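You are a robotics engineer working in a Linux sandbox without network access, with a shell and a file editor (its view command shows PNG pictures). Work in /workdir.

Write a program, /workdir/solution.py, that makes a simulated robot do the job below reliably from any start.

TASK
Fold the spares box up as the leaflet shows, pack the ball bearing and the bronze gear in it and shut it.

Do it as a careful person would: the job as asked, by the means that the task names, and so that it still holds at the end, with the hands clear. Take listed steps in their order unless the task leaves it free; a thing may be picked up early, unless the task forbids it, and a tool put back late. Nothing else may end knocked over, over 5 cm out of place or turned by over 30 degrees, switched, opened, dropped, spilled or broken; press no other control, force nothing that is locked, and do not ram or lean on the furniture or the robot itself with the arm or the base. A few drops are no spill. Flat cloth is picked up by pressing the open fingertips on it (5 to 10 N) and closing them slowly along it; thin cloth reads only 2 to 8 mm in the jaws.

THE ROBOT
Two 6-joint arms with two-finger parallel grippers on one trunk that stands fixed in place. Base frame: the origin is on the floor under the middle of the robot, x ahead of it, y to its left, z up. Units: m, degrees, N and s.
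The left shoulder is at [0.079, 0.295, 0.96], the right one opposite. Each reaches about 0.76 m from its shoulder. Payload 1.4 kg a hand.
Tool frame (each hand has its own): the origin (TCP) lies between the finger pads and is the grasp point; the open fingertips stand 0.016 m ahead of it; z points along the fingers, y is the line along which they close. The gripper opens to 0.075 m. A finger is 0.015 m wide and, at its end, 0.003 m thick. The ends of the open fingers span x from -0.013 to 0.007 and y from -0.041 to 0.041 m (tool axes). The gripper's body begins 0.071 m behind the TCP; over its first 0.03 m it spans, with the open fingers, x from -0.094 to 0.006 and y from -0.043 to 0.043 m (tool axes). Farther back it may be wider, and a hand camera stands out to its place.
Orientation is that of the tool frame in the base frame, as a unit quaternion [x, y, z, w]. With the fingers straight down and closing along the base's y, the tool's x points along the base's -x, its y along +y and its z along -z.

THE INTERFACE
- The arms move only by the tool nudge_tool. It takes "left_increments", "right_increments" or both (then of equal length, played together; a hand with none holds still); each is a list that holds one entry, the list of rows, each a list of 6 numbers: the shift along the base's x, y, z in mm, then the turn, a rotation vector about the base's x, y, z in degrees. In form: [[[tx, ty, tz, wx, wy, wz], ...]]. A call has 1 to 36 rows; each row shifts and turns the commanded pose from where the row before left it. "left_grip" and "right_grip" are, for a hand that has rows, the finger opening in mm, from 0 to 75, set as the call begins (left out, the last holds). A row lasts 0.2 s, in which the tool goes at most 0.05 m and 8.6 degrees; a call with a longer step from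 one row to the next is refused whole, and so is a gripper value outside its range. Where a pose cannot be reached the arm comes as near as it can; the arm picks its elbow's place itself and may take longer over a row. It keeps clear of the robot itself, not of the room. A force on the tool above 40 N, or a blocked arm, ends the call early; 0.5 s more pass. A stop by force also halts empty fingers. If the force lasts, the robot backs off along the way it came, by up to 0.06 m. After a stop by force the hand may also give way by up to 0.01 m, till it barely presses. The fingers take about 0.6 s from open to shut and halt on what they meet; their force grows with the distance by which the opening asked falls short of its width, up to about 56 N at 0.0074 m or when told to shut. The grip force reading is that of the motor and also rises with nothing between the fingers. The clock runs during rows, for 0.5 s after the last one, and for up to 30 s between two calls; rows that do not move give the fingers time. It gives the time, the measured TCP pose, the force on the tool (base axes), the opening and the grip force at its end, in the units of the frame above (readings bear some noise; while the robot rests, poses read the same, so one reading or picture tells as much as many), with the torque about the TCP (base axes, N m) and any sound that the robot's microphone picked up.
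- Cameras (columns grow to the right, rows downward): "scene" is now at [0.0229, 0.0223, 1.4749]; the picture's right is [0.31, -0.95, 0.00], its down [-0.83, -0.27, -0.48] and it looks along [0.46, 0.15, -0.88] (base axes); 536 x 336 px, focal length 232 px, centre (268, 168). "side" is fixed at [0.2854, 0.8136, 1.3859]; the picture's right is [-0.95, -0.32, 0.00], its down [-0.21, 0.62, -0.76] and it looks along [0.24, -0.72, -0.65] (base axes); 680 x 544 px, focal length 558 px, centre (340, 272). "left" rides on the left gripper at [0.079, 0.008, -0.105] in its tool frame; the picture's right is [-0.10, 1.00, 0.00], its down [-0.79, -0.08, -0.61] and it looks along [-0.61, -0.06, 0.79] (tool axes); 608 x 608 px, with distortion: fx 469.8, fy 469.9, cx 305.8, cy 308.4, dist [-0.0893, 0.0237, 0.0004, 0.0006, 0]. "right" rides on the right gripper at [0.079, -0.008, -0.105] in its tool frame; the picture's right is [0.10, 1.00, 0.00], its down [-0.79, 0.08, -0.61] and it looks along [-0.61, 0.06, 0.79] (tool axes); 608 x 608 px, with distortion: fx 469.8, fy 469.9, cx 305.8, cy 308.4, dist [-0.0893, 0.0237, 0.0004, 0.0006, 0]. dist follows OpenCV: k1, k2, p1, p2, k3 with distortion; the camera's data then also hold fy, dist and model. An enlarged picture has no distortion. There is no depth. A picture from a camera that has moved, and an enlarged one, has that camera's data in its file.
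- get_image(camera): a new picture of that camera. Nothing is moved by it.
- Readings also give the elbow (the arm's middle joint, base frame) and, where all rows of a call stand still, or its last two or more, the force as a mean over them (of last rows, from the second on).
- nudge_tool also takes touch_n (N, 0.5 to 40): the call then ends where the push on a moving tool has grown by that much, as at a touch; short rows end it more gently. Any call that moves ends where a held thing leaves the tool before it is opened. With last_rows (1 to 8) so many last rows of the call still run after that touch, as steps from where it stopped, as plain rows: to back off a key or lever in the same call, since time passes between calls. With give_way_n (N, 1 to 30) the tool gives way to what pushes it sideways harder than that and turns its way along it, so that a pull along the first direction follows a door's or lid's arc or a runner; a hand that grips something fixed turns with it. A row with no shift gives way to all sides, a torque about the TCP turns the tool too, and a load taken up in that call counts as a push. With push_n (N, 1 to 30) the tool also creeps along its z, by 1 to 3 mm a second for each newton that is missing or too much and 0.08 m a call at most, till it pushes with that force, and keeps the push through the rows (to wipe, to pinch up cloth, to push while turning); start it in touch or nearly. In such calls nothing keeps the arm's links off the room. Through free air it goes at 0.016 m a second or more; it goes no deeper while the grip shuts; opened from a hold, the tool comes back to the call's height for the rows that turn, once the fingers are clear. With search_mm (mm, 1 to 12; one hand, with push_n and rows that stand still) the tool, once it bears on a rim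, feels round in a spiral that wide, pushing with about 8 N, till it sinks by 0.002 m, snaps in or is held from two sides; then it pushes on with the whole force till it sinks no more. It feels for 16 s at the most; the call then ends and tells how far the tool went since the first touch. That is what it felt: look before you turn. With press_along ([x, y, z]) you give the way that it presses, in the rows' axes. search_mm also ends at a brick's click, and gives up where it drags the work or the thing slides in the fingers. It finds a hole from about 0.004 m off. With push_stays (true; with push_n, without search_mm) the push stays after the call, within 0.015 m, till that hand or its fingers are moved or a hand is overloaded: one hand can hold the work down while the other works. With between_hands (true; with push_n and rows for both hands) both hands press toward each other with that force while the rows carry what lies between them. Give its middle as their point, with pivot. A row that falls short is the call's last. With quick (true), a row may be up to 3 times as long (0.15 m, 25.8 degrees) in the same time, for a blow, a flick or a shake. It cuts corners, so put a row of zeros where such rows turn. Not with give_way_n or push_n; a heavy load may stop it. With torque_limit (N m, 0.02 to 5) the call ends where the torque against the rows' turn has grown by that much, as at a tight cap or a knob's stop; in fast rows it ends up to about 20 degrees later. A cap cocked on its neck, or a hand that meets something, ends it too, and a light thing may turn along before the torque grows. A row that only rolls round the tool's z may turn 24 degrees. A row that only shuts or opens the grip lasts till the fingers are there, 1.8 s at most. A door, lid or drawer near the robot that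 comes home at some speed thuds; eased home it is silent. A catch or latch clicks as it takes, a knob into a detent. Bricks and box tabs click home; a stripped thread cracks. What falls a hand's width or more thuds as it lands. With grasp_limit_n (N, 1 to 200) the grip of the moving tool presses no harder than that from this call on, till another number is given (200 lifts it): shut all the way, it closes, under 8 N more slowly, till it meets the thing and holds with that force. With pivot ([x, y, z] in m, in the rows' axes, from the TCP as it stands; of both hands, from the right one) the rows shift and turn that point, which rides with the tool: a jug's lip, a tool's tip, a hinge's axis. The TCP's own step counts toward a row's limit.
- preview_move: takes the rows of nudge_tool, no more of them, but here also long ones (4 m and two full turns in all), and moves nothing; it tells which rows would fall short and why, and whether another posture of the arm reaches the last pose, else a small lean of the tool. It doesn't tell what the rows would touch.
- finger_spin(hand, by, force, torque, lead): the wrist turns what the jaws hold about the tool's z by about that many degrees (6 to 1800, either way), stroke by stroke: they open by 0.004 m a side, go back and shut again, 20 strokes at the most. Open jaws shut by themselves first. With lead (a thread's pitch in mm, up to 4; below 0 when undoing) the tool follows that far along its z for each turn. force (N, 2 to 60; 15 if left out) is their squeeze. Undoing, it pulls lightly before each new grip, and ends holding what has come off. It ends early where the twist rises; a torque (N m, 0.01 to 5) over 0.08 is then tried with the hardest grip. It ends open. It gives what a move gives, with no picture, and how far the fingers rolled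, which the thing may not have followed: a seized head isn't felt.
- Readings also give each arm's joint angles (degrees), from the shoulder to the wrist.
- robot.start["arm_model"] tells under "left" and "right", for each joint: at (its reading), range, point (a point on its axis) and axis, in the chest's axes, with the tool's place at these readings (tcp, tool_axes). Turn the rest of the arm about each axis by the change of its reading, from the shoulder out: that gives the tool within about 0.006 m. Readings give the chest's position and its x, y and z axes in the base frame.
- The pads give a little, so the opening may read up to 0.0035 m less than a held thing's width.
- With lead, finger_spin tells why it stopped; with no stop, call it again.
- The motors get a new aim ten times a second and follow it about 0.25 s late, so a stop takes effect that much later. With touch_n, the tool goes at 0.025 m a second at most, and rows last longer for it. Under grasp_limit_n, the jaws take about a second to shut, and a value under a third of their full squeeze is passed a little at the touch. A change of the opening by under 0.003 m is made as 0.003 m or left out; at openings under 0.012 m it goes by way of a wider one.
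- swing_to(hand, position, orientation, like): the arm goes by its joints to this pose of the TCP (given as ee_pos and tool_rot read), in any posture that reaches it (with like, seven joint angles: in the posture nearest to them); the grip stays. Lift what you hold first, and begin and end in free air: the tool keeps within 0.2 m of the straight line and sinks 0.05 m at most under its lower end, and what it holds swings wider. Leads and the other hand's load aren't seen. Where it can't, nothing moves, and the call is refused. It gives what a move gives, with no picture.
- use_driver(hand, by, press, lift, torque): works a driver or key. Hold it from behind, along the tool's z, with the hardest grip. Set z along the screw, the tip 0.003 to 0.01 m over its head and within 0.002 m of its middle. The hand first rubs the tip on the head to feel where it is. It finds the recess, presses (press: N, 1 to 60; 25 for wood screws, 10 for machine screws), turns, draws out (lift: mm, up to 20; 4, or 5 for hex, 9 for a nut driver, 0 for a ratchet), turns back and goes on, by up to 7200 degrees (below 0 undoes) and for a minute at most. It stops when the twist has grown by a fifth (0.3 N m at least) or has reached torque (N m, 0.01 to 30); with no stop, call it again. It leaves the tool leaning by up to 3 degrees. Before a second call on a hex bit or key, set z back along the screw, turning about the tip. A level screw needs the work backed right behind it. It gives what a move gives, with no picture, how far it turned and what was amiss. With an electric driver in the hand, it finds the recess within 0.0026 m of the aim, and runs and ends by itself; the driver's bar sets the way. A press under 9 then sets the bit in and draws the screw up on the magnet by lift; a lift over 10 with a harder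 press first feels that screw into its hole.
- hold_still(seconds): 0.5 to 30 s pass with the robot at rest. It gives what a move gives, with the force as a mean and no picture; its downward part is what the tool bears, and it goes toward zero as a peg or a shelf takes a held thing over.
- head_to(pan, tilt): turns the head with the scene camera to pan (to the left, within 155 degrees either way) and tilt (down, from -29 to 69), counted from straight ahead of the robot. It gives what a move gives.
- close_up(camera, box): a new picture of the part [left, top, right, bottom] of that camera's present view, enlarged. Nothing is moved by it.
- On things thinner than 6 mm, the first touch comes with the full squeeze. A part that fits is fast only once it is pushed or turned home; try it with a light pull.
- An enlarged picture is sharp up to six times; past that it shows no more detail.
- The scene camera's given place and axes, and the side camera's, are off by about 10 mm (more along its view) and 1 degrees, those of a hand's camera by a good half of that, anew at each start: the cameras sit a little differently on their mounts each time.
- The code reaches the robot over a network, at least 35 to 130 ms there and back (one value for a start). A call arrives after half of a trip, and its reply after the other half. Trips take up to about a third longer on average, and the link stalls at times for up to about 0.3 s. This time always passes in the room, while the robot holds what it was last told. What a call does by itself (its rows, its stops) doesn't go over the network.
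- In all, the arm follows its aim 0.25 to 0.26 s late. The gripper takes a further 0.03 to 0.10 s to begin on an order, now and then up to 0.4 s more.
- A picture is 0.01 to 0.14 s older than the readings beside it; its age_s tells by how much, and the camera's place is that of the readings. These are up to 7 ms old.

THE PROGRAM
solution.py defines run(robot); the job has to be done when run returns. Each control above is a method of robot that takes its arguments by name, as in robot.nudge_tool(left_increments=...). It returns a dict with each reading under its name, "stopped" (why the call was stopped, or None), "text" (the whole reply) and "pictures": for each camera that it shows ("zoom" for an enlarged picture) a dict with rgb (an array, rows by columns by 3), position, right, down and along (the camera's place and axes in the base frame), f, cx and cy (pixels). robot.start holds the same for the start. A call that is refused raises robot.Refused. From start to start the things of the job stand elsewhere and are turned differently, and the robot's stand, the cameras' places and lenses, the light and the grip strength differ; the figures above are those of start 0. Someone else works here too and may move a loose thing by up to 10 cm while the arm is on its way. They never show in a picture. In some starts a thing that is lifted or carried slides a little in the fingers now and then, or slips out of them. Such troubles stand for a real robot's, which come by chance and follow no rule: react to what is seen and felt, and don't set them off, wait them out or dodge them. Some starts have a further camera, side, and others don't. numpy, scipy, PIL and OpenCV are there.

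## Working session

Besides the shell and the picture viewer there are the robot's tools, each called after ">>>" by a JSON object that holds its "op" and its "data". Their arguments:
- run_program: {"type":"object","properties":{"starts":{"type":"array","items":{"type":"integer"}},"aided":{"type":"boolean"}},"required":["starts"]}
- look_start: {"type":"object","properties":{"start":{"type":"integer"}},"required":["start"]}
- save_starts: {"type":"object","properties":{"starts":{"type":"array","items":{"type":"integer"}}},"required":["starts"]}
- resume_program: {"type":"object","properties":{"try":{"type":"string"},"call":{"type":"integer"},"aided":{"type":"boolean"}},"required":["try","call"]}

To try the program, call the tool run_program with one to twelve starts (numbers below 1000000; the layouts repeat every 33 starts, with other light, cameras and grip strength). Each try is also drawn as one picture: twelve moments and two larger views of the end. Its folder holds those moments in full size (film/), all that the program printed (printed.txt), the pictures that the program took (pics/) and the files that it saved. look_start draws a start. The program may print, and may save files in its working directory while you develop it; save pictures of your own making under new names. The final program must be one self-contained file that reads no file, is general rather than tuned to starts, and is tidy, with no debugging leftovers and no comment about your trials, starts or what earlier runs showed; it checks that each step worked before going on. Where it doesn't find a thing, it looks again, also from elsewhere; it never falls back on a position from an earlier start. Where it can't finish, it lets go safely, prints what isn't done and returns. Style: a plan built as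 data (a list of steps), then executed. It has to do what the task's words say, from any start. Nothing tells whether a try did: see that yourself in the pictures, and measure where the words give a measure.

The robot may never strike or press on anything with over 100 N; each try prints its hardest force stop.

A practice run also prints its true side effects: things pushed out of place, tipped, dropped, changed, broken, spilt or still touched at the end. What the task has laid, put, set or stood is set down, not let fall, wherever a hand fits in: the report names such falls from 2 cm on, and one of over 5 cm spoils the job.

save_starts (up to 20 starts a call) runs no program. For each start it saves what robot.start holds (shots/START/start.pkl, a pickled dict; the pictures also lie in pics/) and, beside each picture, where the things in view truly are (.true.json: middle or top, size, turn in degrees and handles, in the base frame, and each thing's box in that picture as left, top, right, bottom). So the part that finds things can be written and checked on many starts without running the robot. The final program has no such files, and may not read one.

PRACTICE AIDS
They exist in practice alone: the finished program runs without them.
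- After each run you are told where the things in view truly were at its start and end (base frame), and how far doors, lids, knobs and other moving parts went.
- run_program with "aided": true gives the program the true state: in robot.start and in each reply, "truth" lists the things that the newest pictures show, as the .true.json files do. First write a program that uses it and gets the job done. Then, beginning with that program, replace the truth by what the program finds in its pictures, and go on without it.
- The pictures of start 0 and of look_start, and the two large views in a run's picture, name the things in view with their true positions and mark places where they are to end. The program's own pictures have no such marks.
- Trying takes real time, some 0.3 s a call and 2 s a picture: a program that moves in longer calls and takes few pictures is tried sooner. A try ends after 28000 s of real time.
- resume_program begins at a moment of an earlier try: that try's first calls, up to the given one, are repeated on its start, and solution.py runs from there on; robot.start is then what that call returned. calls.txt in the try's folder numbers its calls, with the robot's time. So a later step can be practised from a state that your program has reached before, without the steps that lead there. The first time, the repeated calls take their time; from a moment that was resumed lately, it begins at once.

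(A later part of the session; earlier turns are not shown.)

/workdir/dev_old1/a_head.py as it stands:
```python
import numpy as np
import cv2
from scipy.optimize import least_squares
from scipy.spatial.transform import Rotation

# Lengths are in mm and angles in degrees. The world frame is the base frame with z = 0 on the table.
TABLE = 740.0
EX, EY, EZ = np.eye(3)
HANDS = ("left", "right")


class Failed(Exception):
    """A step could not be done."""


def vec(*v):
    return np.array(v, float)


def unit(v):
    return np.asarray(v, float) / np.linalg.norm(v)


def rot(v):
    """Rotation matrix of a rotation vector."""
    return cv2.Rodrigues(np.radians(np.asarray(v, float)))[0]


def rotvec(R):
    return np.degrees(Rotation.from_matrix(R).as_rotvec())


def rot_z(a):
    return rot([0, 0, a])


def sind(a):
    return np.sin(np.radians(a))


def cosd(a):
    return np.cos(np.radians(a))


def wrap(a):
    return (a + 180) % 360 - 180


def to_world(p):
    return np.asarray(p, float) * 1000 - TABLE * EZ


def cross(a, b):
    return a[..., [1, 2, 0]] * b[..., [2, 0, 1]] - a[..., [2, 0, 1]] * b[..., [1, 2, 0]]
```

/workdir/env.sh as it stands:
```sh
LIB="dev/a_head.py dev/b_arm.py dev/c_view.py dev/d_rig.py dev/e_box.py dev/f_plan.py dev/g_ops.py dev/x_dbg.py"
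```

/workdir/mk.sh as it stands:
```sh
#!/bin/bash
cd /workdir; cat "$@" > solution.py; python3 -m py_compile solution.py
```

```bash
cd /workdir; sed -n 1,270p dev/g_ops.py
```

```text
# ---------------------------------------------------------------- paths on the card

SPRING = 0.54                          # share of its deepest fold that a crease keeps
MOMENT = 1.4                           # N mm that a crease resists with, per mm of its length
DRAG = 11                              # N with which the card is pressed to slide it
SLIDING = 56                           # angle between a panel and the hand's level from which its edge slides on the pad
FRONT_EARS = ["left front ear", "right front ear"]


def other(side):
    return HANDS[1 - HANDS.index(side)]


def leaning(R):
    return np.degrees(np.arccos(np.clip(-R[..., 2, 2], -1, 1)))


def grid(*ranges):
    return [a.ravel().astype(float) for a in np.meshgrid(*ranges)]


def stacked(ways):
    """Waypoints, each given for many paths, as arrays over the paths and their waypoints."""
    count = max(len(way[0]) for way in ways)
    return [np.stack([np.broadcast_to((*way, NO_LOAD)[k], (count, *shape)) for way in ways], 1)
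            for k, shape in enumerate([(3,), (3, 3), (6,)])]


def backed(way, by=70, rise=1.0):
    """A waypoint in free air, back along the fingers and upward."""
    p, R = way[:2]
    return p + by * unit(rise * EZ - R[..., 2]), R


def crease_moment(name):
    _, low, high = extent(name)
    return MOMENT * (high - low)


def carried(name):
    """A panel and all that hang on it."""
    return [name] + [panel for child in PANELS if PANELS[child][0] == name for panel in carried(child)]


def lowest_corner(R):
    """The lower corner of a fingertip, from its middle."""
    return R[..., 0] * np.where(R[..., 2, :1] > 0, FIN_EDGE[0], FIN_FRONT)


def spanning(box, name, s, level, angle, force=0, rise=0, shift=0):
    """Waypoints of jaws that span a panel from its crease to its edge, one finger on the card and one beside it,
    and turn with it."""
    origin, axes = box.crease(name)
    turn = rot(-angle * axes[:, 1])
    R = turn @ rot(np.degrees(2.7 / span(name)) * axes[:, 1]) @ level
    middle = vecs(span(name) / 2, s, 0.1) @ axes.T - lowest_corner(level)[..., 2:] * EZ
    p = origin + middle @ turn.T + rise * EZ + shift * axes[:, 0]
    if not angle:
        return p, R, push(-force * EZ, lowest_corner(R))
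    bending = np.r_[0, 0, 0, -min(angle / 13, 1) * crease_moment(name) * axes[:, 1]]
    return p, R, push(-force * EZ - axes[:, 0], (vecs(0, s, 0) @ axes.T - middle @ turn.T + lowest_corner(R)) * [1, 1, 0] - (p * EZ)) + bending


def pinching(box, name, s, level, inset, roll, gap, force=0, rise=0):
    """Waypoints of open jaws whose inner finger stands so far inside a crease, while the outer one is rolled up."""
    origin, axes = box.crease(name)
    R = rot(-roll * axes[:, 1]) @ level
    across = R[..., 1] * np.sign(R[..., 1] @ axes[:, 0])[..., None] * gap / 2
    corner = lowest_corner(R)
    p = origin + vecs(-inset, s, CARD / 2 + 2.5 * sind(roll) + rise) @ axes.T + across - corner[..., 2:] * EZ
    return p, R, push(-force * EZ, corner - across) + np.r_[0, 0, 0, -min(roll / 20, 1) * crease_moment(name) * axes[:, 1]] * (force > 0)


def span(name):
    return 42 if name == "inner wall" else extent(name)[0]


def stroke(length, start, most):
    """Stages (inset, roll, opening, the panel's angle) in which jaws draw a panel up from its angle of rest.

    While the panel meets the outer finger steeply its edge sticks, and the hand rolls with it; then the edge slides."""
    inset = 68 - length * cosd(start)
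    stages = [(inset, 0, 68, start)]
    rolls = np.arange(0, most + 0.1, 0.5)
    while stages[-1][1] < most - 3 and stages[-1][3] - stages[-1][1] < SLIDING:
        inset, gap = stages[-1][0] - 0.8, stages[-1][2] - 3.05
        slants = np.degrees(np.arcsin(np.minimum(sind(start) + inset / length * sind(rolls), 0.99)))
        k = np.abs(length * cosd(slants) + inset * cosd(rolls) - gap).argmin()
        stages.append((inset, rolls[k], gap, rolls[k] + slants[k]))
    while SLIDING - 4 < stages[-1][3] - stages[-1][1] < 74:
        inset, roll, gap, _ = stages[-1]
        roll, gap = min(roll + 6, most), gap - 5.5
        stages.append((inset, roll, gap, roll + np.degrees(np.arccos((gap - inset * cosd(roll)) / length))))
    return stages


def clamping(box, name, r, s, slant, flip):
    """Jaws round a panel, their tips r from its crease and s along it; slant turns the fingers in its plane."""
    origin, axes = box.panel(name)
    R = hand_axes(-vecs(cosd(slant), sind(slant), 0), vecs(-flip * sind(slant), flip * cosd(slant), 0))
    return origin + vecs(r, s, 0) @ axes.T, axes @ R


def pushing(box, name, about, overlap, s, R, thrust=0, gap=0):
    """Waypoints at which the (inner) finger reaches so far past a panel's edge and pushes it from outside to fold the
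    crease named by about, with a thrust toward that crease; and by what angle the finger overhangs the edge."""
    origin, axes = box.panel(name)
    hinge, ground = box.crease(about)
    edge = origin + vecs(span(name), s, -CARD / 2) @ axes.T
    rise = np.degrees(np.arctan2(-axes[2, 0], -axes[2, 2])) + 180
    upright = axes @ rot(-max(90 - rise, 0) * EY if rise < 300 else (rise - 450) * EY)
    points = finger_points(0, 1)
    if gap:
        points[:, 1] = np.minimum(points[:, 1], 0) - gap / 2
    mirror = vecs(1, np.sign(R[..., 1] @ cross(axes[:, 1], EZ) + 1e-9), 1)
    points = points * mirror[:, None] @ inverse(R) @ upright
    tip = points[:, finger_points(0, 1)[:, 2] == 0, 0].min(1)

    def leads(overlap):
        return points[..., 2] - 3 * np.maximum(points[..., 0] - tip[:, None] - overlap, 0)

    lead = leads(overlap).max(1)
    weight = np.exp(leads(overlap) - lead[:, None])
    contact = (points * weight[..., None]).sum(1) / weight.sum(1)[:, None]
    p = edge - vecs(overlap + tip, contact[:, 1], lead) @ upright.T
    contact = contact @ upright.T
    lever = p + contact - hinge
    lever -= ground[:, 1] * (lever @ ground[:, 1])[:, None]
    force = 0.85 * crease_moment(about) * cross(lever, ground[:, 1]) / dot(lever, lever)[:, None] - thrust * unit(lever)
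    return (p, R, push(force, contact)), np.degrees(np.arctan2(leads(overlap + 6).max(1) - leads(overlap - 3).max(1), 9))


class Hands:
    def __init__(self, rig, box):
        self.rig, self.box = rig, box
        self.back_x = 680

    def room(self, points):
        x, z = points[..., 0], points[..., 2]
        body = np.hypot(np.maximum(x - 175, 0), np.maximum(z - 145, 0))
        return np.minimum(self.back_x + 0.4 * z - x, body)

    def ways(self, side, ways, gaps, boxes, touched, **options):
        return Ways(self.rig.arms[side], self.room, *stacked(ways), gaps, boxes, touched, **options)

    def park(self, *sides):
        self.rig.travel({side: self.rig.arms[side].solve(*PARKED[side]) for side in sides or HANDS})

    def enter(self, side, way, gap):
        self.rig.travel({side: self.rig.arms[side].solve(*way[:2])}, {side: gap})

    def alone(self, works):
        """The better hand for a job: rating, hand, path and the path's number."""
        choices = [(ways.score[0], ways.side, ways.path(0), ways.index[0]) for ways in map(works, HANDS) if len(ways.score)]
        return max(choices, key=lambda choice: choice[0], default=(-9, None, None, None))

    def pair(self, holds, works):
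        """The same with the other hand holding; its path comes last."""
        choices = []
        for worker in map(works, HANDS):
            holder = holds(other(worker.side)) if len(worker.score) else None
            if holder and len(holder.score):
                score, i, k = best_pair(holder, worker)
                choices.append((score, worker.side, worker.path(k), worker.index[k], holder.path(i)))
        return max(choices, key=lambda choice: choice[0], default=(-9, None, None, None, None))

    # ---- holding the card down

    def holds(self, side, spots, boxes, force=15):
        """Ways to press shut fingers on one of these spots of the base."""
        R = np.tile(HOLDS, (len(spots), 1, 1))
        corner = lowest(R)
        p = np.repeat([self.box.at("base", x, y, CARD) for x, y in spots], len(HOLDS), 0) - corner
        way = p, R, push(-force * EZ, corner)
        return self.ways(side, [backed(way)] + [way] * len(boxes) + [backed(way)], 0, boxes[:1] + boxes + boxes[-1:], (),
                         merit=1.2 - leaning(R) / 80)

    def press(self, side, path):
        p, R, load = path[1]
        self.enter(side, path[0], 0)
        self.rig.go(side, (p + 5 * EZ, R), within=2)
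        self.rig.go(side, (p, R), (p, R, load), speed=14)

    def lift(self, side, path):
        p, R = self.rig.arms[side].pose()
        self.rig.go(side, (p, path[-1][1]), (p + 8 * EZ, path[-1][1]), path[-1])
        self.park(side)

    def between(self, centre, yaw, count=4):
        """The box on its way to another place."""
        return [Box(self.box.centre[:2] + t * (centre - self.box.centre[:2]), self.box.yaw + t * wrap(yaw - self.box.yaw),
                    self.box.angles) for t in np.linspace(0, 1, count)]

    def drags(self, side, centre, yaw, spots):
        """Ways to press the open fingers on the card and slide it to another place."""
        spot, heading, lean = grid(range(len(spots)), np.arange(0, 360, 15), np.arange(-30, 31, 10))
        boxes = self.between(centre, yaw)
        level = rot_z(heading) @ rot(vecs(0, lean, 0)) @ down(0)
        places = np.c_[spots, [CARD] * len(spots)][spot.astype(int)] - lowest_corner(level)
        ways = [(box.centre + places @ rot_z(box.yaw).T, rot_z(box.yaw) @ level) for box in boxes]
        slide = 0.33 * (ways[-1][0] - ways[0][0]) / (norm(ways[-1][0] - ways[0][0]) + 15)[:, None]
        pressed = [(p, R, push(DRAG * (slide * (k > 0) - EZ), lowest_corner(R))) for k, (p, R) in enumerate(ways)]
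        return self.ways(side, [backed(ways[0])] + pressed + [backed(ways[-1])], 75, boxes[:1] + boxes + boxes[-1:], (),
                         merit=1.25 - np.abs(lean) / 80 - spot / 20, keep=1)

    def drag(self, centre, yaw, spots=((0, 0),)):
        score, side, path, _ = self.alone(lambda side: self.drags(side, vec(*centre), yaw, spots))
        log('drag', side, '%.2f' % score, desc(path))
        rig = self.rig
        self.enter(side, path[0], 75)
        rig.go(side, (path[1][0] + 5 * EZ, path[1][1]), within=2)
        rig.go(side, path[1][:2], path[1], speed=14)
        rig.go(side, *path[2:-1], speed=50)
        p, R = rig.arms[side].pose()
        rig.go(side, (p, R, push(-DRAG * EZ)), (p, R), (p + 8 * EZ, R), path[-1])
        self.park(side)

    # ---- picking a flat panel off the table

    @staticmethod
    def middle(name):
        return 13 * PANELS[name][2][0] * ("wing" in name)

    def pinch_holds(self, name):
        """Places along a crease, and level hands that close across it."""
        s, heading, lean = grid((0,) if name == "wall top" else (0, 22, -22), (90, -90), (-8, -4, 0, 4, 8))
        level = self.box.crease(name)[1] @ rot(vecs(lean, 0, 0)) @ rot_z(heading) @ down(0)
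        return s + self.middle(name), level, 1.2 - np.abs(lean) / 25 - np.abs(s) / 200

    def pinches(self, side, name, top):
        s, level, merit = self.pinch_holds(name)
        ways = [spanning(self.box, name, s, level, angle, force) for angle, force in ((0, 14), (top / 2, 10), (top, 5))]
        boxes = [self.box.folded({name: angle}) for angle in (0, 0, top / 2, top, top / 2)]
        return self.ways(side, [backed(ways[0])] + ways + [backed(ways[0], 80)], span(name) + vec(10, 0, 0, 0, 20), boxes,
                         carried(name) + FRONT_EARS * (name == "wall top"), merit=merit, keep=1)

    def tighten(self, side, least, steps):
        """Shut the jaws in their smallest steps till they squeeze."""
        arm = self.rig.arms[side]
        for _ in range(steps):
            if arm.squeeze < least:
                self.rig.grip(side, arm.opening - 3.05, rows=2)
        return arm.squeeze > 2

    def lift_edge(self, side, name, s, level, top):
        """Pinch a flat panel between a finger pressed on it and one at its edge, and turn it up. Tells if it held."""
        rig, arm, gap = self.rig, self.rig.arms[side], span(name)

        def at(angle, force=0, **more):
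            return spanning(self.box, name, s, level, angle, force, **more)

        rig.go(side, at(0, rise=4, shift=-3), within=1.5, grip=gap + 18, grasp_limit_n=200)
        try:
            rig.go(side, at(0, shift=-3), at(0, 9, shift=-3), speed=12)
            for opening in gap + vec(12.6, 7.3, 2):
                rig.go(side, at(0, 9, shift=-5), grip=opening)
            shift = (arm.pose()[0] - at(0)[0]) @ self.box.crease(name)[1][:, 0]
            rig.go(side, at(0, 20, shift=shift), speed=12); t = ['%.1f g%.1f S%.0f' % (shift, arm.gap, arm.squeeze)]
            held = self.tighten(side, 4, 3); t.append('g%.1f S%.0f' % (arm.gap, arm.squeeze))
            for angle, force, least in ((2, 20, 11), (13, 19, 7), (28, 17, 5), (top, 27 - top / 3, 0)):
                if held:
                    rig.go(side, at(angle, force, shift=shift), speed=30); t.append('%d: g%.1f S%.0f' % (angle, arm.gap, arm.squeeze))
                    held = self.tighten(side, least, 1); t[-1] += '>%.0f' % arm.squeeze
            log('   edge', ' | '.join(t))
        except Failed as e:
            held = False; log('   edge', e)
        p, R = arm.pose()
        rig.go(side, (p + 3 * EZ, R), rest=1, grip=gap + 6)
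        rig.go(side, (p + 14 * EZ, R), at(0, rise=32), grip=gap + 10)
        return held
```

```bash
cd /workdir; sed -n 270,529p dev/g_ops.py; cat dev/h9.py
```

```text
        return held

    def draw_up(self, side, name, s, level, most):
        """Press one finger inside the crease of a panel that stands off the table, and draw it up with the other."""
        rig, arm = self.rig, self.rig.arms[side]
        stages = stroke(span(name), self.box.angles[name], most)

        def at(inset, roll, gap, force=0, rise=0):
            return pinching(self.box, name, s, level, inset, roll, gap, force, rise)

        inset, _, gap, start = stages[0]
        rig.go(side, at(inset + 1, 0, gap + 7, rise=span(name) * sind(start) + 10), grip=gap + 7)
        rig.go(side, at(inset + 1, 0, gap + 7, rise=4), within=1.5)
        t = []
        try:
            rig.go(side, at(inset + 1, 0, gap + 7), at(inset + 1, 0, gap + 7, 18), speed=12)
            rig.go(side, at(inset, 0, gap + 2, 18), grip=gap + 2)
            if start < 40:
                self.tighten(side, 1.5, 2)
            more = min(arm.opening - gap, 0) if start < 40 else 0; t = ['%.0f: want %.1f g%.1f S%.0f' % (start, gap, arm.gap, arm.squeeze)]
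            for inset, roll, gap, angle in stages[1:]:
                rig.go(side, at(inset + more, roll, gap + more, min(18, 27 - roll / 3)), grip=gap + more if arm.squeeze < 9 else None, speed=50)
                if DEBUG: rig.robot.get_image(camera=side); b = truth_box(rig.robot, self.box); p, R = arm.pose(); o, ax = b.crease(name); t.append('r%d th%d/%d a%d/%d S%.0f' % (roll, angle, b.angles[name], inset, (o - p + R[:, 1] * np.sign(R[:, 1] @ ax[:, 0]) * arm.gap / 2) @ ax[:, 0], arm.squeeze))
            self.spy('drawn', side)
            for _, _, gap, _ in stages[-2:0:-2]:
                if gap < inset + span(name) * cosd(SPRING * angle):
                    rig.go(side, at(inset + more, roll, gap + more, 14), grip=gap + more)
        except Failed as e:
            t.append(str(e))
        log('   draw', ' | '.join(t))
        gap = min(inset + span(name) * cosd(SPRING * angle) + 9, 75)
        rig.go(side, at(inset, roll / 2, gap, 8), grip=gap)
        rig.go(side, at(inset, 0, gap), at(inset, 0, gap, rise=span(name) + 8))

    def pinch(self, name, enough):
        for roll in (52, 44, 38, 33, 28, 24):
            score, side, path, i = self.alone(lambda side: self.pinches(side, name, roll))
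            if score > 0.5:
                break
        log('pinch', name, side, roll, '%.2f' % score, desc(path[1:2]))
        s, level = [part[i] for part in self.pinch_holds(name)[:2]]
        self.enter(side, path[0], span(name) + 18)
        for _ in range(8):
            if self.box.angles[name] < 20:
                self.lift_edge(side, name, s, level, roll)
            else:
                self.draw_up(side, name, s, level, roll)
            self.see('stroke')
            if enough():
                break
        self.rig.go(side, path[-1])
        self.park(side)

    # ---- folding a panel over

    def folds(self, side, name, top):
        """Ways to push a panel whose edge is off the table over to this angle, and to let it come back."""
        R, s, start = HOLDS, self.middle(name), self.box.angles[name]
        bite = min(span(name) * sind(start) - 1, 12)
        angles = [start, *np.linspace(start + 16, top, 2 + int((top - start) / 26)), 0.75 * top, SPRING * top - 15]
        boxes = [self.box.folded({name: angle}) for angle in angles]
        first, overhang = pushing(boxes[0], name, name, bite, s, R)
        ways = [(first[0] + 6 * self.box.crease(name)[1][:, 0], R)]
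        for box, angle in zip(boxes[1:], angles[1:]):
            thrust = crease_moment(name) / span(name) / np.tan(np.radians(np.clip(angle + 12 - overhang, 24, 90)))
            ways.append(pushing(box, name, name, np.interp(angle, (55, 95), (bite, 12)), s, R, thrust[:, None])[0])
        ways = [backed(ways[0])] + ways[:-2] + [way[:2] for way in ways[-2:]] + [backed(ways[-1], 60, 3)]
        return self.ways(side, ways, 0, boxes[:1] + boxes + [self.box.folded({name: SPRING * top})], carried(name),
                         merit=np.minimum(np.minimum(start + 8 - overhang, 3 * (bite - 3)) / 12, 1.3 - leaning(R) / 80))

    def plan_fold(self, name, top):
        parent, crease, out, _ = PANELS[name]
        depth = 130 if "side" in name else 122
        along = vec(-out[1], out[0])
        spots = [crease + (self.middle(name) + s) * along - far * vec(*out) for s in (0, 25, -25) for far in (depth, depth - 14)]
        boxes = [self.box, self.box.folded({name: 90})]
        return self.pair(lambda side: self.holds(side, spots, boxes, 17), lambda side: self.folds(side, name, top))

    def fold(self, name, top):
        if self.plan_fold(name, top)[0] < 0.6:
            self.pinch(name, lambda: self.plan_fold(name, top)[0] > 0.6 or self.box.angles[name] > 50)
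        score, side, path, _, hold = self.plan_fold(name, top)
        log('fold', name, side, '%.2f' % score, desc(path[1:2]), desc(hold))
        rig = self.rig
        self.press(other(side), hold)
        self.enter(side, path[0], 0)
        rig.go(side, path[1], within=1.5)
        for way in path[2:-3]:
            rig.follow(side, [way], speed=30, most=4)
            self.spy('push', side, cam=side)
        rig.arms[side].trim = np.zeros(6)
        rig.go(side, *path[-3:])
        self.park(side)
        self.lift(other(side), hold)

    def carries(self, side, name, centre, yaw):
        """Ways to grip a standing wall and slide the box by it to another place."""
        r, s, flip, slant = grid((extent(name)[0] * 0.45,), (0, 25, -25), (1, -1), np.arange(-32, 33, 8))
        boxes = self.between(centre, yaw)
        ways = [clamping(box, name, r, s, slant, flip) for box in boxes]
        ways = [backed(ways[0]), ways[0]] + [(*way, push(-2 * EZ)) for way in ways[1:]] + [backed(ways[-1])]
        return self.ways(side, ways, [40] + [3] * len(boxes) + [30], boxes[:1] + boxes + boxes[-1:], carried(name),
                         merit=1.25 - np.abs(s) / 200 - np.abs(slant) / 120, keep=1)

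    def carry(self, names, centre, yaw):
        score, side, path, _ = max((self.alone(lambda side: self.carries(side, name, vec(*centre), yaw)) for name in names),
                                   key=lambda choice: choice[0])
        log('carry', side, '%.2f' % score)
        self.enter(side, path[0], 40)
        self.rig.go(side, path[1], within=1.5)
        self.rig.grip(side, 0, grasp_limit_n=200)
        self.rig.go(side, *path[2:-1], speed=70)
        self.rig.grip(side, 30)
        self.rig.go(side, path[-1])
        self.park(side)

    # ---- pushing panels over

    def ear_sweeps(self, side, name, top):
        """Ways to push an ear round with the shut fingers, while its wall gives way to the push."""
        wall, start = PANELS[name][0], self.box.angles[name]
        boxes = [self.box.folded({name: start - 12})]
        boxes += [self.box.folded({name: angle, wall: self.box.angles[wall] + 15 * cosd(angle)})
                  for angle in np.linspace(start + 14, top, 6)]
        boxes += [self.box.folded({name: angle}) for angle in (0.8 * top, SPRING * top - 12)]
        ways, merit = [], [1.3 - leaning(HOLDS) / 100]
        for box in boxes:
            origin, axes = box.panel(name)
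            up = np.sign(axes[2, 1])
            points = finger_points(0, 3) @ inverse(HOLDS) @ axes
            lead = np.where(points[..., 1] * up < 20, points[..., 2], -99)
            weight = np.exp(0.7 * (lead - lead.max(1, keepdims=True)))
            contact = (points * weight[..., None]).sum(1) / weight.sum(1)[:, None]
            p = origin + vecs(extent(name)[0] - 16 - contact[:, 0], -2 * up, -CARD / 2 - lead.max(1)) @ axes.T
            ways.append((p, HOLDS, push(1.7 * axes[:, 2] * (0 < len(ways) < 7))))
            merit.append((22 - np.abs(contact[:, 0])) / 10)
        return self.ways(side, [backed(ways[0], 60, 3)] + ways + [backed(ways[-1], 60, 3)], 0,
                         [self.box] * 2 + boxes[1:] + [self.box.folded({name: SPRING * top})], [name], merit=np.min(merit, 0))

    def fold_ear(self, name, top):
        y = np.sign(PANELS[name][1][1])
        spots = [(x, -y * far) for x in (0, 40, -40) for far in (40, 100)]
        score, side, path, _, hold = self.pair(lambda side: self.holds(side, spots, [self.box]), lambda side: self.ear_sweeps(side, name, top))
        log('ear', name, side, '%.2f' % score, desc(path[1:2]), desc(hold))
        rig = self.rig
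        self.press(other(side), hold)
        self.enter(side, path[0], 0)
        rig.go(side, path[1], within=2)
        rig.follow(side, path[2:-3], most=3)
        self.spy('top', side)
        rig.arms[side].trim = np.zeros(6)
        rig.go(side, *path[-3:])
        self.park(side)
        self.lift(other(side), hold)

    def front_rolls(self, side):
        """Ways to scoop the front wall up, roll the inner wall over the ears and shut the jaws on both."""
        s, heading, slant = grid((0, 10, -10), (90, -90), np.arange(-12, 13, 6))
        axes = self.box.crease("front wall")[1]

        def hand(lean):
            return axes @ rot(vecs(0, lean, 0)) @ rot(vecs(slant, 0, 0)) @ rot_z(heading) @ down(0)

        boxes = [self.box.folded({"front wall": wall}) for wall in (0, 7, 16, 28)]
        ways = [pushing(box, "inner wall", "front wall", 0, s, hand(15), thrust)[0] for box, thrust in zip(boxes, (7, 7, 6, 4))]
        ways[0] = (*ways[0][:2], push(-7 * axes[:, 0]))
        gaps = [0] * len(ways)
        for wall, top, inner, overlap, gap, lean, force in (
                (42, 6, 5, 6, 0, 15, (-3, 0.5)), (60, 6, 5, 12, 0, 15, (-2.2, 0.5)), (78, 6, 5, 15, 0, 15, (-2, 0.3)), (92, 14, 10, 17, 0, 15, (-4, -1)),
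                (92, 32, 10, 18, 0, 15, (-3, -2)), (91, 48, 10, 18, 10, 15, (-2, -3)), (90, 62, 10, 19, 20, 15, (-1.5, -3)),
                (90, 74, 11, 19, 29, 15, (-1.5, -3)), (90, 82, 13, 19, 36, 15, (-1.5, -3)), (90, 86, 24, 18, 39, 14, (-1.5, -3)),
                (90, 88, 36, 17, 37, 12, (-1.5, -3)), (90, 90, 48, 16, 32, 9, (-1.5, -3)), (90, 90, 62, 15, 25, 6, (-1.5, 0)),
                (90, 90, 76, 14, 18, 3, (-1.5, 0)), (90, 90, 90, 14, 9.7, 0, (-1.5, 0))):
            boxes.append(self.box.folded({"front wall": wall, "wall top": top, "inner wall": inner}))
            way = pushing(boxes[-1], "inner wall", "front wall", overlap, s, hand(lean), gap=gap)[0]
            ways.append((*way[:2], push(force[0] * axes[:, 0] + force[1] * EZ)))
            gaps.append(gap)
        before = ways[0][0] + 8 * axes[:, 0], ways[0][1]
        return self.ways(side, [backed(before), before] + ways + [backed(ways[-1])], [0, 0] + gaps + [34], boxes[:1] * 2 + boxes + boxes[-1:],
                         carried("front wall") + FRONT_EARS, merit=1.25 - np.abs(slant) / 40 - np.abs(s) / 100), gaps

    def scoop(self, side, path):
        """Set the fingertips on the table beside an edge, press them to it and lift it."""
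        rig, (p, R, _) = self.rig, path[1]
        self.enter(side, path[0], 0)
        rig.go(side, (p + 5 * EZ, R), within=2, grasp_limit_n=200)
        rig.go(side, (p, R), (p, R, push(-4 * EZ)), speed=14)
        self.spy('down', side, cam=side)
        rig.go(side, (*path[2][:2], push(-3 * EZ)), (*path[2][:2], path[2][2] + push(-3 * EZ)), speed=14)
        self.spy('pressed', side, cam=side)
        for way in path[3:6]:
            rig.go(side, way, speed=30)
            self.spy('lift', side, cam=side)

    def roll_front(self):
        spots = [(x, y) for x in (0, 30, -30) for y in (30, 50)]
        score, side, path, _, hold = self.pair(lambda side: self.holds(side, spots, [self.box]), lambda side: self.front_rolls(side)[0])
        log('roll', side, '%.2f' % score, desc(path[1:2]), desc(hold))
        rig, arm, gaps = self.rig, self.rig.arms[side], self.front_rolls(side)[1]
        self.press(other(side), hold)
        self.scoop(side, path)
        for way, gap in zip(path[6:-1], gaps[4:-1] + [0]):
            rig.follow(side, [way], grip=gap, most=5)
            self.spy('g%d' % gap, side, cam=side)
        arm.trim = np.zeros(6)
        rig.grip(side, 34)
        rig.go(side, path[-1])
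        self.park(side)
        self.lift(other(side), hold)

    def lid_lifts(self, side):
        """Ways to raise the lid off the table by its upright flap."""
        r, s, flip, slant = grid((17,), (0, 22, -22), (1, -1), np.arange(-32, 33, 8))
        flap = self.box.angles["lid flap"]
        boxes = [self.box.folded({"back wall": wall, "lid flap": flap - bend}) for wall, bend in ((0, 0), (16, 6), (32, 12), (48, 18), (24, 0))]
        ways = [clamping(box, "lid flap", r, s, slant, flip) for box in boxes]
        return self.ways(side, [backed(ways[0])] + ways + [backed(ways[-1])], [40] + [3] * len(boxes) + [30], boxes[:1] + boxes + boxes[-1:],
                         ["lid flap"], merit=1.25 - np.abs(s) / 200 - np.abs(slant) / 120)

    def lift_lid(self):
        spots = [(x, y) for x in (0, 30, -30) for y in (-10, -30)]
        score, side, path, _, hold = self.pair(lambda side: self.holds(side, spots, [self.box]), self.lid_lifts)
        log('lift lid', side, '%.2f' % score, desc(path[1:2]), desc(hold))
        rig = self.rig
        self.press(other(side), hold)
        self.enter(side, path[0], 40)
        rig.go(side, path[1], within=1.5)
        rig.grip(side, 0, grasp_limit_n=200)
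        rig.go(side, *path[2:-2], speed=70)
        self.spy('top')
        rig.go(side, path[-2], speed=90)
        rig.grip(side, 30)
        rig.go(side, path[-1])
        self.park(side)
        self.lift(other(side), hold)

    def lid_sweeps(self, side, stages, slack):
        """Ways to push the lid through these angles of the back wall and the lid, and to leave it at the slack ones."""
        R, s = np.tile(HOLDS, (3, 1, 1)), np.repeat([0, 35, -35], len(HOLDS))
        boxes = [self.box.folded({"back wall": wall, "lid": lid}) for wall, lid in stages + slack]
        pushes = [pushing(box, "lid", 18, s, R, 0, "lid" if box.angles["lid"] > 12 else "back wall") for box in boxes]
        ways = [way for way, _ in pushes]
        before, after = [(ways[k][0] - 14 * boxes[k].panel("lid")[1][:, 2] * [1, 1, k == -1 and slack[-1][1] > 45], R) for k in (0, -1)]
        merit = np.min([(pushes[0][1] - 36) / 10, 1.25 - np.abs(s) / 150], 0)
        return self.ways(side, [backed(before), before] + ways + [after, backed(after)], 0, boxes[:1] * 2 + boxes + boxes[-1:] * 2,
                         ["lid", "lid flap"], merit=merit)

    def sweep_lid(self, stages, slack):
        spots = [(x, y) for x in (0, 30, -30) for y in (-25, -45)]
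        score, side, path, _, hold = self.pair(lambda side: self.holds(side, spots, [self.box]), lambda side: self.lid_sweeps(side, stages, slack))
        log('sweep lid', side, '%.2f' % score, desc(path[1:2]), desc(hold))
        rig = self.rig
        self.press(other(side), hold)
        self.enter(side, path[0], 0)
        rig.go(side, path[1], within=1.5)
        rig.go(side, *path[2:2 + len(stages)], speed=70)
        self.spy('top')
        rig.go(side, *path[2 + len(stages):], speed=90)
        self.park(side)
        self.lift(other(side), hold)
DEBUG=1
def run(robot):
    L,H,see=lab(robot,'017_start6/drag')
    H.park(); see('start')
    try:
        for n in('left side','right side'): H.fold(n,165); see('folded')
        L.save('sides'); L.look('p')
    except Exception as e:
        import traceback; log('FAILED',traceback.format_exc()[-600:]); L.look('f')
```

```bash
cd /workdir; cat dev/x_dbg.py dev/e4.py; cat L M off.py
```

```text
import pickle, copy, os
np.set_printoptions(precision=1, suppress=True, linewidth=200)
LOG=open('log.txt','w')
def log(*a): print(*a,file=LOG,flush=True)
LOC={'spares box':(0,0),'spares box lid':(0,193.2),'spares box inner wall':(0,-150.8),'spares box front wall':(0,-99.1),'spares box back wall':(0,99.2),'spares box lid flap':(0,282.5),'spares box left side':(-99.2,0),'spares box right side':(99.2,0),'spares box wall top':(0,-125.1),'spares box left back ear':(-99,98.7),'spares box right back ear':(99,98.7),'spares box left front ear':(-99,-101.7),'spares box right front ear':(99,-101.7),'spares box left lid wing':(-89,196.2),'spares box right lid wing':(89,196.2)}
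def truth_flat(truth):
    T={t['name']:t for t in truth}
    A=np.array([complex(*LOC[k]) for k in LOC if k in T]); B=np.array([complex(*T[k]['centre'][:2]) for k in LOC if k in T])*1000
    yaw=np.angle(((B-B.mean())*np.conj(A-A.mean())).sum()); c=B.mean()-A.mean()*np.exp(1j*yaw)
    return vec(c.real,c.imag,0),np.degrees(yaw)
SHORT={'right side':'RS','left side':'LS','right back ear':'RBE','left back ear':'LBE','right front ear':'RFE','left front ear':'LFE','front wall':'FW','wall top':'TOP','inner wall':'IW','back wall':'BW','lid':'LID','lid flap':'FLAP','right lid wing':'RW','left lid wing':'LW'}
class Spy:
    """wraps robot: counts calls, keeps truth"""
    def __init__(s,robot,n=0): s.r=robot; s.start=robot.start; s.n=n; s.T={}; s.take(robot.start)
    def take(s,r):
        s.fresh=set()
        for t in r.get('truth') or []: s.T[t['name']]=t; s.fresh.add(t['name'])
        if 'clock' in r: s.clock=r['clock']
        for l in r['text'].split('\n'):
            if any(w in l.lower() for w in('sound','heard','click','thud','microph')): log('   ##',l)
    def __getattr__(s,name):
        def f(**kw):
            r=getattr(s.r,name)(**kw); s.n+=1; s.take(r)
            if r.get('stopped'): log('   ## STOPPED',r['stopped'])
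            return r
        return f
    def state(s):
        o=[]
        b=s.T.get('spares box')
        if b: o.append('box %s %s%s%s'%(to_world(b['centre']).round().astype(int).tolist(),b['yaw'],' tilt %s'%b['tilt'] if b['tilt'] else '','' if 'spares box' in s.fresh else '?'))
        for k,v in SHORT.items():
            t=s.T.get('spares box '+k)
            if t and abs(t['now'])>0.5: o.append('%s %.0f%s'%(v,t['now'],'' if 'spares box '+k in s.fresh else '?'))
        return ' '.join(o)
def say(rig,tag,*sides,frame=None):
    o=[]
    for h in sides:
        a=rig.arms[h]; p,R=a.pose(); e=p-a.goal[0] if a.goal else p*0
        if frame is not None: p=frame[1].T@(p-frame[0]); e=frame[1].T@e
        o.append('%s p%s e%s F%s g%.1f'%(h[0].upper(),p,e,a.force,a.gap))
    log('%3d %5.1f'%(rig.robot.n,rig.robot.clock),tag,*o,rig.robot.state())
def shot(rig,name,P=None,half=150,cam='side'):
    if P is None: p=rig.robot.get_image(camera=cam)['pictures'][cam]
    else:
        v=rig.side if cam=='side' else rig.scene
        u,w=v.project(P); H,W=v.rgb.shape[:2]; hw=half*v.f[0]/((P-v.p)@v.R[:,2]); hh=hw*H/W
        u=np.clip(u,hw,W-hw); w=np.clip(w,hh,H-hh)
        p=rig.robot.close_up(camera=cam,box=[int(u-hw),int(w-hh),int(u+hw),int(w+hh)])['pictures']['zoom']
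    cv2.imwrite(name+'.png',np.asarray(p['rgb'])[:,:,::-1]); return p
def save(obj,rig,name):
    r=rig.robot; rig.robot=None
    def strip(o): return o
    import io
    class P(pickle.Pickler):
        def reducer_override(s,o):
            if type(o).__name__ in CLASSES and not isinstance(o,type): return (list,(),None,iter(['@',type(o).__name__,o.__dict__]))
            return NotImplemented
    with open(name+'.pkl','wb') as f: P(f).dump((obj,r.n,r.T))
    rig.robot=r; log('== saved',name,'at call',r.n)
CLASSES=('Arm','View','Rig','Box','Job')
def load(path,robot):
    obj,n,T=pickle.load(open(path,'rb')); memo={}
    def fix(o):
        if isinstance(o,list) and len(o)==3 and isinstance(o[0],str) and o[0]=='@':
            if id(o) not in memo:
                c=globals()[o[1]]; x=c.__new__(c); memo[id(o)]=x; x.__dict__.update(fix(o[2]))
            return memo[id(o)]
        if isinstance(o,dict): return {k:fix(v) for k,v in o.items()}
        if isinstance(o,list): return [fix(v) for v in o]
        if isinstance(o,tuple): return tuple(fix(v) for v in o)
        return o
    spy=Spy(robot,n); spy.T={**T,**spy.T}
    return fix(obj),spy
def truth_box(spy,old=None):
    """Box from the newest truth"""
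    T=spy.T; ang={k:T['spares box '+k]['now'] for k in PANELS if 'spares box '+k in T}
    b=Box((0,0),0,ang); A=[];B=[]
    for k in PANELS:
        n='spares box'+('' if k=='base' else ' '+k)
        if n in spy.fresh:
            x,y=LOC[n]; p=b.at(k,x,y,1.5); A.append(complex(*p[:2])); B.append(complex(*T[n]['centre'][:2])*1000)
    A=np.array(A);B=np.array(B)
    if len(A)<4: return old
    yaw=np.angle(((B-B.mean())*np.conj(A-A.mean())).sum()); c=B.mean()-A.mean()*np.exp(1j*yaw)
    return Box((c.real,c.imag),np.degrees(yaw),ang)
class Lab:
    def __init__(s,robot,path):
        s.rig,s.robot=load('/workdir/runs/'+path+'.pkl',robot); s.rig.robot=s.robot; s.k=0
        for a in s.rig.arms.values():
            if a.goal and len(a.goal[2])==3: a.goal=(*a.goal[:2],push(a.goal[2]))
            if not hasattr(a,'trim'): a.trim=np.zeros(6)
            if not hasattr(a,'give'): a.give=np.zeros(6)
            if a.tips_seen: a.tips_seen[0].rgb=a.tips_seen[0].smooth=None
        s.box=getattr(s.rig,'box',None) or Box(s.rig.c,s.rig.yaw)
    def B(s,*p): return s.box.at('base',*p)
    def D(s,*p): return rot_z(s.box.yaw)@vec(*p)
    def look(s,tag,*h,cam='side',at=(0,0,30),half=190,update=False):
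        if cam in('side','scene'): shot(s.rig,'h%02d'%s.k,s.B(*at),half,cam)
        else: cv2.imwrite('h%02d.png'%s.k,np.asarray(s.robot.get_image(camera=cam)['pictures'][cam]['rgb'])[:,:,::-1])
        if cam not in('side','scene'): s.robot.get_image(camera='side')
        say(s.rig,'h%02d '%s.k+tag,*h,frame=(s.box.centre,rot_z(s.box.yaw))); s.k+=1
        if update: s.box=truth_box(s.robot,s.box)
    def save(s,name): s.rig.box=s.box; save(s.rig,s.rig,name)
    def resync(s,n):
        """use an older pickle at a later call: put the commands at known places"""
        s.robot.n=n; r=s.robot.hold_still(seconds=0.5); s.rig.note(r)
        for h,a in s.rig.arms.items():
            p=np.array(r[h+'_ee_pos'])+[0,0,0.005]; r2=s.robot.swing_to(hand=h,position=p.tolist(),orientation=list(r[h+'_tool_rot'])); s.rig.note(r2)
            R=Rotation.from_quat(r[h+'_tool_rot']).as_matrix()
            a.command=a.invert(a.chain,to_world(p)+R@TIP,R)[0]; a.wanted=a.q.copy(); a.offset=a.command-a.q; a.goal=None
        s.robot.get_image(camera='side'); s.box=truth_box(s.robot,s.box)
def tipforce(arm):
    """force at the tips from joint deflection, assuming a point contact"""
    p,R,axes,points=arm.chain(arm.q); J=cross(axes,p-points); w=1/(STIFFNESS*arm.friction(arm.q))
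    return np.linalg.lstsq(J*w[:,None],(arm.command-arm.q-arm.sag)*STIFFNESS*w,rcond=None)[0]
def desc(path):
    p,R=path[len(path)//2][:2]; z=-R[:,2]
    return 'hd%4.0f lean%3.0f az%4.0f'%(np.degrees(np.arctan2(-R[1,0],-R[0,0])),leaning(R),np.degrees(np.arctan2(z[1],z[0])))
def lab(robot,path):
    L=Lab(robot,path); H=Hands(L.rig,L.box); H.spy=L.look
    def see(tag):
        L.robot.get_image(camera='scene'); f=set(L.robot.fresh)
        for cam in ('side','left','right'):
            if sum('spares box '+k in f for k in SHORT)<14 and cam in L.robot.start.get('pictures',{cam:0})|{'side':0,'left':0,'right':0}: L.robot.get_image(camera=cam); f|=L.robot.fresh
        L.robot.fresh=f; L.box=H.box=truth_box(L.robot,L.box); log(L.robot.n,'%.0f'%L.robot.clock,tag,L.robot.state())
    H.see=see
    return L,H,see
DEBUG=0
def run(robot):
    robot=Spy(robot); rig=Rig(robot); rig.side=View(robot.start['pictures']['side'])
    c,yaw=truth_flat(robot.start['truth']); Rb=rot_z(yaw); P,W=outline_points(); P=c+P@Rb.T; W=W@Rb.T
    rig.c,rig.yaw=c,yaw
    home={'left':vec(300,380,170),'right':vec(280,-340,170)}
    rig.move({h:[(home[h],down(0))] for h in HANDS}); rig.settle(*HANDS,within=3)
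    for h in HANDS:
        a=rig.arms[h]; views=[]; s=-1 if h=='left' else 1
        for dx,dy,z,hd,lean in [(0,0,110,20,(-10,-10,0)),(-20,40,70,60,(-10,-15,0)),(10,-70,80,-10,(-15,0,0)),(-60,0,60,90,(0,-15,0)),(30,0,60,90,(-20,-20,0)),(-40,-30,60,-30,(0,0,0)),(-40,0,50,30,(0,-10,0))]:
            n0=robot.n
            rig.go(h,(vec(c[0]+dx,c[1]+dy*s,z),down(hd*s,vec(lean[0],lean[1]*s,0)))); e0=a.pose()[0]-a.goal[0]
            rig.settle(h); e1=a.pose()[0]-a.goal[0]
            v=rig.hand_view(h); p0=v.p+v.R@(a.mount()[1].T@-a.mount()[0]); views.append(v); ok=rig.sight(h,v,P,W)
            log(h,robot.n-n0-1,e0,e1,ok,'surprise',v.p+v.R@(a.mount()[1].T@-a.mount()[0])-p0)
            if len(views)==3: log('tips',rig.sight_fingertips(h,views))
            a.calibrate(); a.goal=None
        log(np.array2string(a.error,precision=2)); log(a.sag*10)
        rig.go(h,(home[h],down(0)),within=3)
    save(rig,rig,'cal')
#!/bin/bash
d=$(ls -d /workdir/runs/* | tail -${2:-1} | head -1); echo $d; cat $d/log.txt | tail -${1:-60} | cut -c1-260
#!/bin/bash
# M cols scale idx... : montage of hNN pictures of the latest run
d=$(ls -d /workdir/runs/* | tail -1); c=$1; s=$2; shift 2; python3 /workdir/mont.py /tmp/m.png $c $s $(for i in "$@"; do printf "$d/h%02d.png " $i; done)
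"""offline: load a saved rig for IK checks"""
import sys,os
os.chdir('/tmp')
src=''.join(open('/workdir/'+f).read() for f in open('/workdir/env.sh').read().split('"')[1].split())
exec(src)
class Dummy:
    start={'text':''}
def rig_of(path):
    return load('/workdir/runs/'+path+'.pkl',Dummy())[0]
def desc(path):
    p,R,_=path[len(path)//2]; z=-R[:,2]
    return 'hd%4.0f lean%3.0f az%4.0f'%(np.degrees(np.arctan2(-R[1,0],-R[0,0])),leaning(R),np.degrees(np.arctan2(z[1],z[0])))
```

```bash
cd /workdir; . ./env.sh; ./mk.sh $LIB dev/h9.py; ls runs | tail -5
```

```text
056_start6
057_start6
058_start6
059_start6
060_start6
```

>>> {"op": "resume_program", "data": {"try": "017_start6", "call": 62, "aided": true}}

```text
start 6: the program ran to its end; ended at 300 s after 138 calls; force stops 0; side effects: none; picture: runs/061_start6/film.png
truly, at the start (base frame, m): spares box middle [0.448, 0.044, 0.741], turned -16.0 degrees; ball bearing middle [0.58, -0.178, 0.749], turned -97.0 degrees; spares box inside top [0.449, 0.046, 0.743], turned -16.0 degrees; bronze gear middle [0.361, -0.182, 0.748], turned 30.0 degrees; spares box left side middle [0.353, 0.072, 0.741], turned to 0.0 degrees (shut 90.0, open 0.0); spares box left back ear middle [0.382, 0.167, 0.741], turned to 0.0 degrees (shut 90.0, open 0.0); spares box inner wall middle [0.406, -0.101, 0.741], turned to 0.0 degrees (shut 90.0, open 0.0); spares box left front ear middle [0.325, -0.026, 0.741], turned to -0.0 degrees (shut 90.0, open 0.0); spares box wall top middle [0.413, -0.076, 0.741], turned to -0.0 degrees (shut 90.0, open 0.0); spares box front wall middle [0.42, -0.051, 0.741], turned to -0.0 degrees (shut 90.0, open 0.0); spares box back wall middle [0.477, 0.139, 0.741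], turned to -0.0 degrees (shut 90.0, open 0.0); spares box left lid wing middle [0.419, 0.257, 0.741], turned to 0.0 degrees (shut 90.0, open 0.0); spares box right front ear middle [0.515, -0.082, 0.741], turned to -0.0 degrees (shut 90.0, open 0.0); spares box lid middle [0.503, 0.229, 0.741], turned to 0.0 degrees (shut 90.0, open 0.0); spares box right side middle [0.544, 0.016, 0.741], turned to 0.0 degrees (shut 90.0, open 0.0); spares box right back ear middle [0.571, 0.111, 0.741], turned to 0.0 degrees (shut 90.0, open 0.0)
truly, at the end (base frame, m): spares box middle [0.406, 0.124, 0.741], turned -20.0 degrees; ball bearing middle [0.58, -0.178, 0.749], turned -97.0 degrees; spares box inside top [0.407, 0.126, 0.743], turned -20.0 degrees; bronze gear middle [0.361, -0.182, 0.748], turned 30.0 degrees; spares box left back ear middle [0.362, 0.245, 0.763], turned to -1.2 degrees (shut 90.0, open 0.0); spares box left lid wing middle [0.389, 0.339, 0.742], turned to 0.0 degrees (shut 90.0, open 0.0); spares box left side middle [0.329, 0.152, 0.763], turned to 75.4 degrees (shut 90.0, open 0.0); spares box lid middle [0.471, 0.306, 0.742], turned to -0.1 degrees (shut 90.0, open 0.0); spares box back wall middle [0.44, 0.218, 0.742], turned to 0.1 degrees (shut 90.0, open 0.0); spares box lid flap middle [0.502, 0.391, 0.742], turned to 0.0 degrees (shut 90.0, open 0.0); spares box right back ear middle [0.518, 0.189, 0.763], turned to -1.0 degrees (shut 90.0, open 0.0); spares box left front ear middle [0.294, 0.057, 0.763], turned to -1.1 degrees (shut 90.0, open 0.0); priming bung middle [0.33, 0.605, 0.756], turned -90.0 degrees; spares box right lid wing middle [0.556, 0.279, 0.742], turned to 0.0 degrees (shut 90.0, open 0.0); pump vane middle [0.465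, 0.568, 0.758], turned 0.0 degrees; spares box right side middle [0.484, 0.096, 0.763], turned to 73.3 degrees (shut 90.0, open 0.0)
truly, parts that move: spares box left side turns from 90 (shut) to 0 (open) degrees: 0 at the start, 0 to 135.5 on the way, 75.4 at the end; spares box left back ear turns from 90 (shut) to 0 (open) degrees: 0 at the start, -2.4 to 0.2 on the way, -1.2 at the end; spares box inner wall turns from 90 (shut) to 0 (open) degrees: 0 at the start, 0 to 0 on the way, -0 at the end; spares box left front ear turns from 90 (shut) to 0 (open) degrees: -0 at the start, -2.4 to -0 on the way, -1.1 at the end; spares box wall top turns from 90 (shut) to 0 (open) degrees: -0 at the start, -0 to -0 on the way, -0 at the end; spares box front wall turns from 90 (shut) to 0 (open) degrees: -0 at the start, -0 to 0.2 on the way, 0.1 at the end; spares box back wall turns from 90 (shut) to 0 (open) degrees: -0 at the start, -0 to 0.2 on the way, 0.1 at the end; spares box left lid wing turns from 90 (shut) to 0 (open) degrees: 0 at the start, 0 to 0 on the way, 0 at the end
```

```bash
cd /workdir; ./L 80
```

```text
/workdir/runs/061_start6
67 107 start box [409, 123, 1] -19.0
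pinch left side left 38 0.68 hd  70 lean  9 az  94
   edge -1.3 g47.1 S4 | g47.1 S4 | 2: g47.1 S4>14 | 13: g46.0 S12>12 | 28: g45.2 S6>6 | 38: g43.3 S0>0
86 136 stroke box [410, 123, 1] -19.0 LS 14
fold left side right 0.71 hd  82 lean 48 az-120 hd -44 lean 12 az  90
 97 164.1 h00 push R p[-116.4   11.7   22. ] e[3.9 2.1 4.1] F[-7.9  1.2 -0.6] g0.0 box [410, 123, 1] -19.0 LS 32
100 166.0 h01 push R p[-112.7   11.3   28.6] e[-3.4  1.7 -3. ] F[-4.5  2.8 -3.5] g0.0 box [410, 123, 1] -19.0 LS 41
103 167.9 h02 push R p[-93.4  11.2  42.3] e[0.4 0.8 3.5] F[-3.8  0.9 -2.2] g0.0 box [410, 123, 1] -19.0 LS 72
106 169.8 h03 push R p[-72.7  10.9  43.5] e[4.  1.5 3.4] F[-5.1 -1.3  1.3] g0.0 box [410, 123, 1] -19.0 LS 100
109 171.7 h04 push R p[-60.9   9.8  39.6] e[2.  3.4 1.8] F[-4.5  1.   2.4] g0.0 box [410, 123, 1] -19.0 LS 118
112 173.6 h05 push R p[-55.    5.7  28.8] e[-4.1  0.2 -0.9] F[-4.7 -0.3  4.3] g0.0 box [410, 123, 1] -19.0 LS 135 LBE -1 LFE -1
115 175.5 h06 push R p[-64.6  10.1  17. ] e[-21.1   4.9   0. ] F[-7.  -1.2  6.4] g0.0 box [410, 123, 1] -19.0 LS 136 LBE -2 LFE -2
123 189 folded box [410, 123, 1] -19.0 LS 76 LBE -1 LFE -1
pinch right side left 24 0.45 hd  71 lean  9 az  48
   edge -1.5 g46.4 S0 | g41.4 S5 | 2: g41.4 S6>10 | 13: g39.5 S11>11 | 28: g39.5 S10>10 | 24: g39.5 S10>10
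143 219 stroke box [407, 124, 1] -20.0 RS 7 LS 76 LBE -1 LFE -1
   edge -1.9 g46.7 S0 | g42.6 S8 | 2: g42.6 S8>10 | 13: g39.1 S11>11 | 28: g39.1 S10>10 | 24: g39.1 S10>10
162 246 stroke box [407, 125, 1] -20.0 RS 13 LS 75 LBE -1 LFE -1
fold right side right 0.87 hd -18 lean 36 az-120 hd  30 lean  0 az-180
173 275.0 h07 push R p[119.7   4.4  14.4] e[-4.3  0.1 -0.9] F[ 9.8 -1.  -1.9] g0.0 box [407, 124, 1] -20.0 RS 28 LS 75 LBE -1 LFE -1
176 276.9 h08 push R p[113.7   4.4  25.3] e[ 0.6  0.  -3.9] F[ 8.   1.8 -2.9] g0.0 box [406, 124, 1] -20.0 RS 44 LS 75 LBE -1 LFE -1
179 278.8 h09 push R p[95.9  4.  37.2] e[-2.  -0.9  0.9] F[ 7.7  0.4 -2.5] g0.0 box [406, 124, 1] -20.0 RS 72 LS 75 LBE -1 LFE -1
182 280.7 h10 push R p[76.   3.8 39.3] e[-4.5 -1.1  2.5] F[ 6.5  0.2 -0.1] g0.0 box [406, 124, 1] -20.0 RS 98 LS 75 LBE -1 LFE -1
185 282.6 h11 push R p[71.2  2.1 34.5] e[ 5.7 -1.1 -2.5] F[ 6.7  0.5 -0.1] g0.0 box [406, 124, 1] -20.0 RS 107 LS 75 LBE -1 LFE -1
188 284.5 h12 push R p[59.1  2.5 29.9] e[ 8.3 -0.3 -0.4] F[5.3 0.5 1. ] g0.0 box [406, 124, 1] -20.0 RS 130 LS 75 LBE -1 LFE -1
191 286.4 h13 push R p[60.8  6.7 22.7] e[20.3  3.9  6. ] F[ 3.7 -1.3  4.6] g0.0 box [406, 124, 1] -20.0 RS 135 LS 75 RBE -1 LBE -1 RFE -1 LFE -1
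199 300 folded box [406, 124, 1] -20.0 RS 73 LS 75 RBE -1 LBE -1 RFE -1? LFE -1
== saved sides at call 199
200 299.9 h14 p box [406, 124, 1] -20.0 RS 73 LS 75 RBE -1 LBE -1 RFE -1? LFE -1
```

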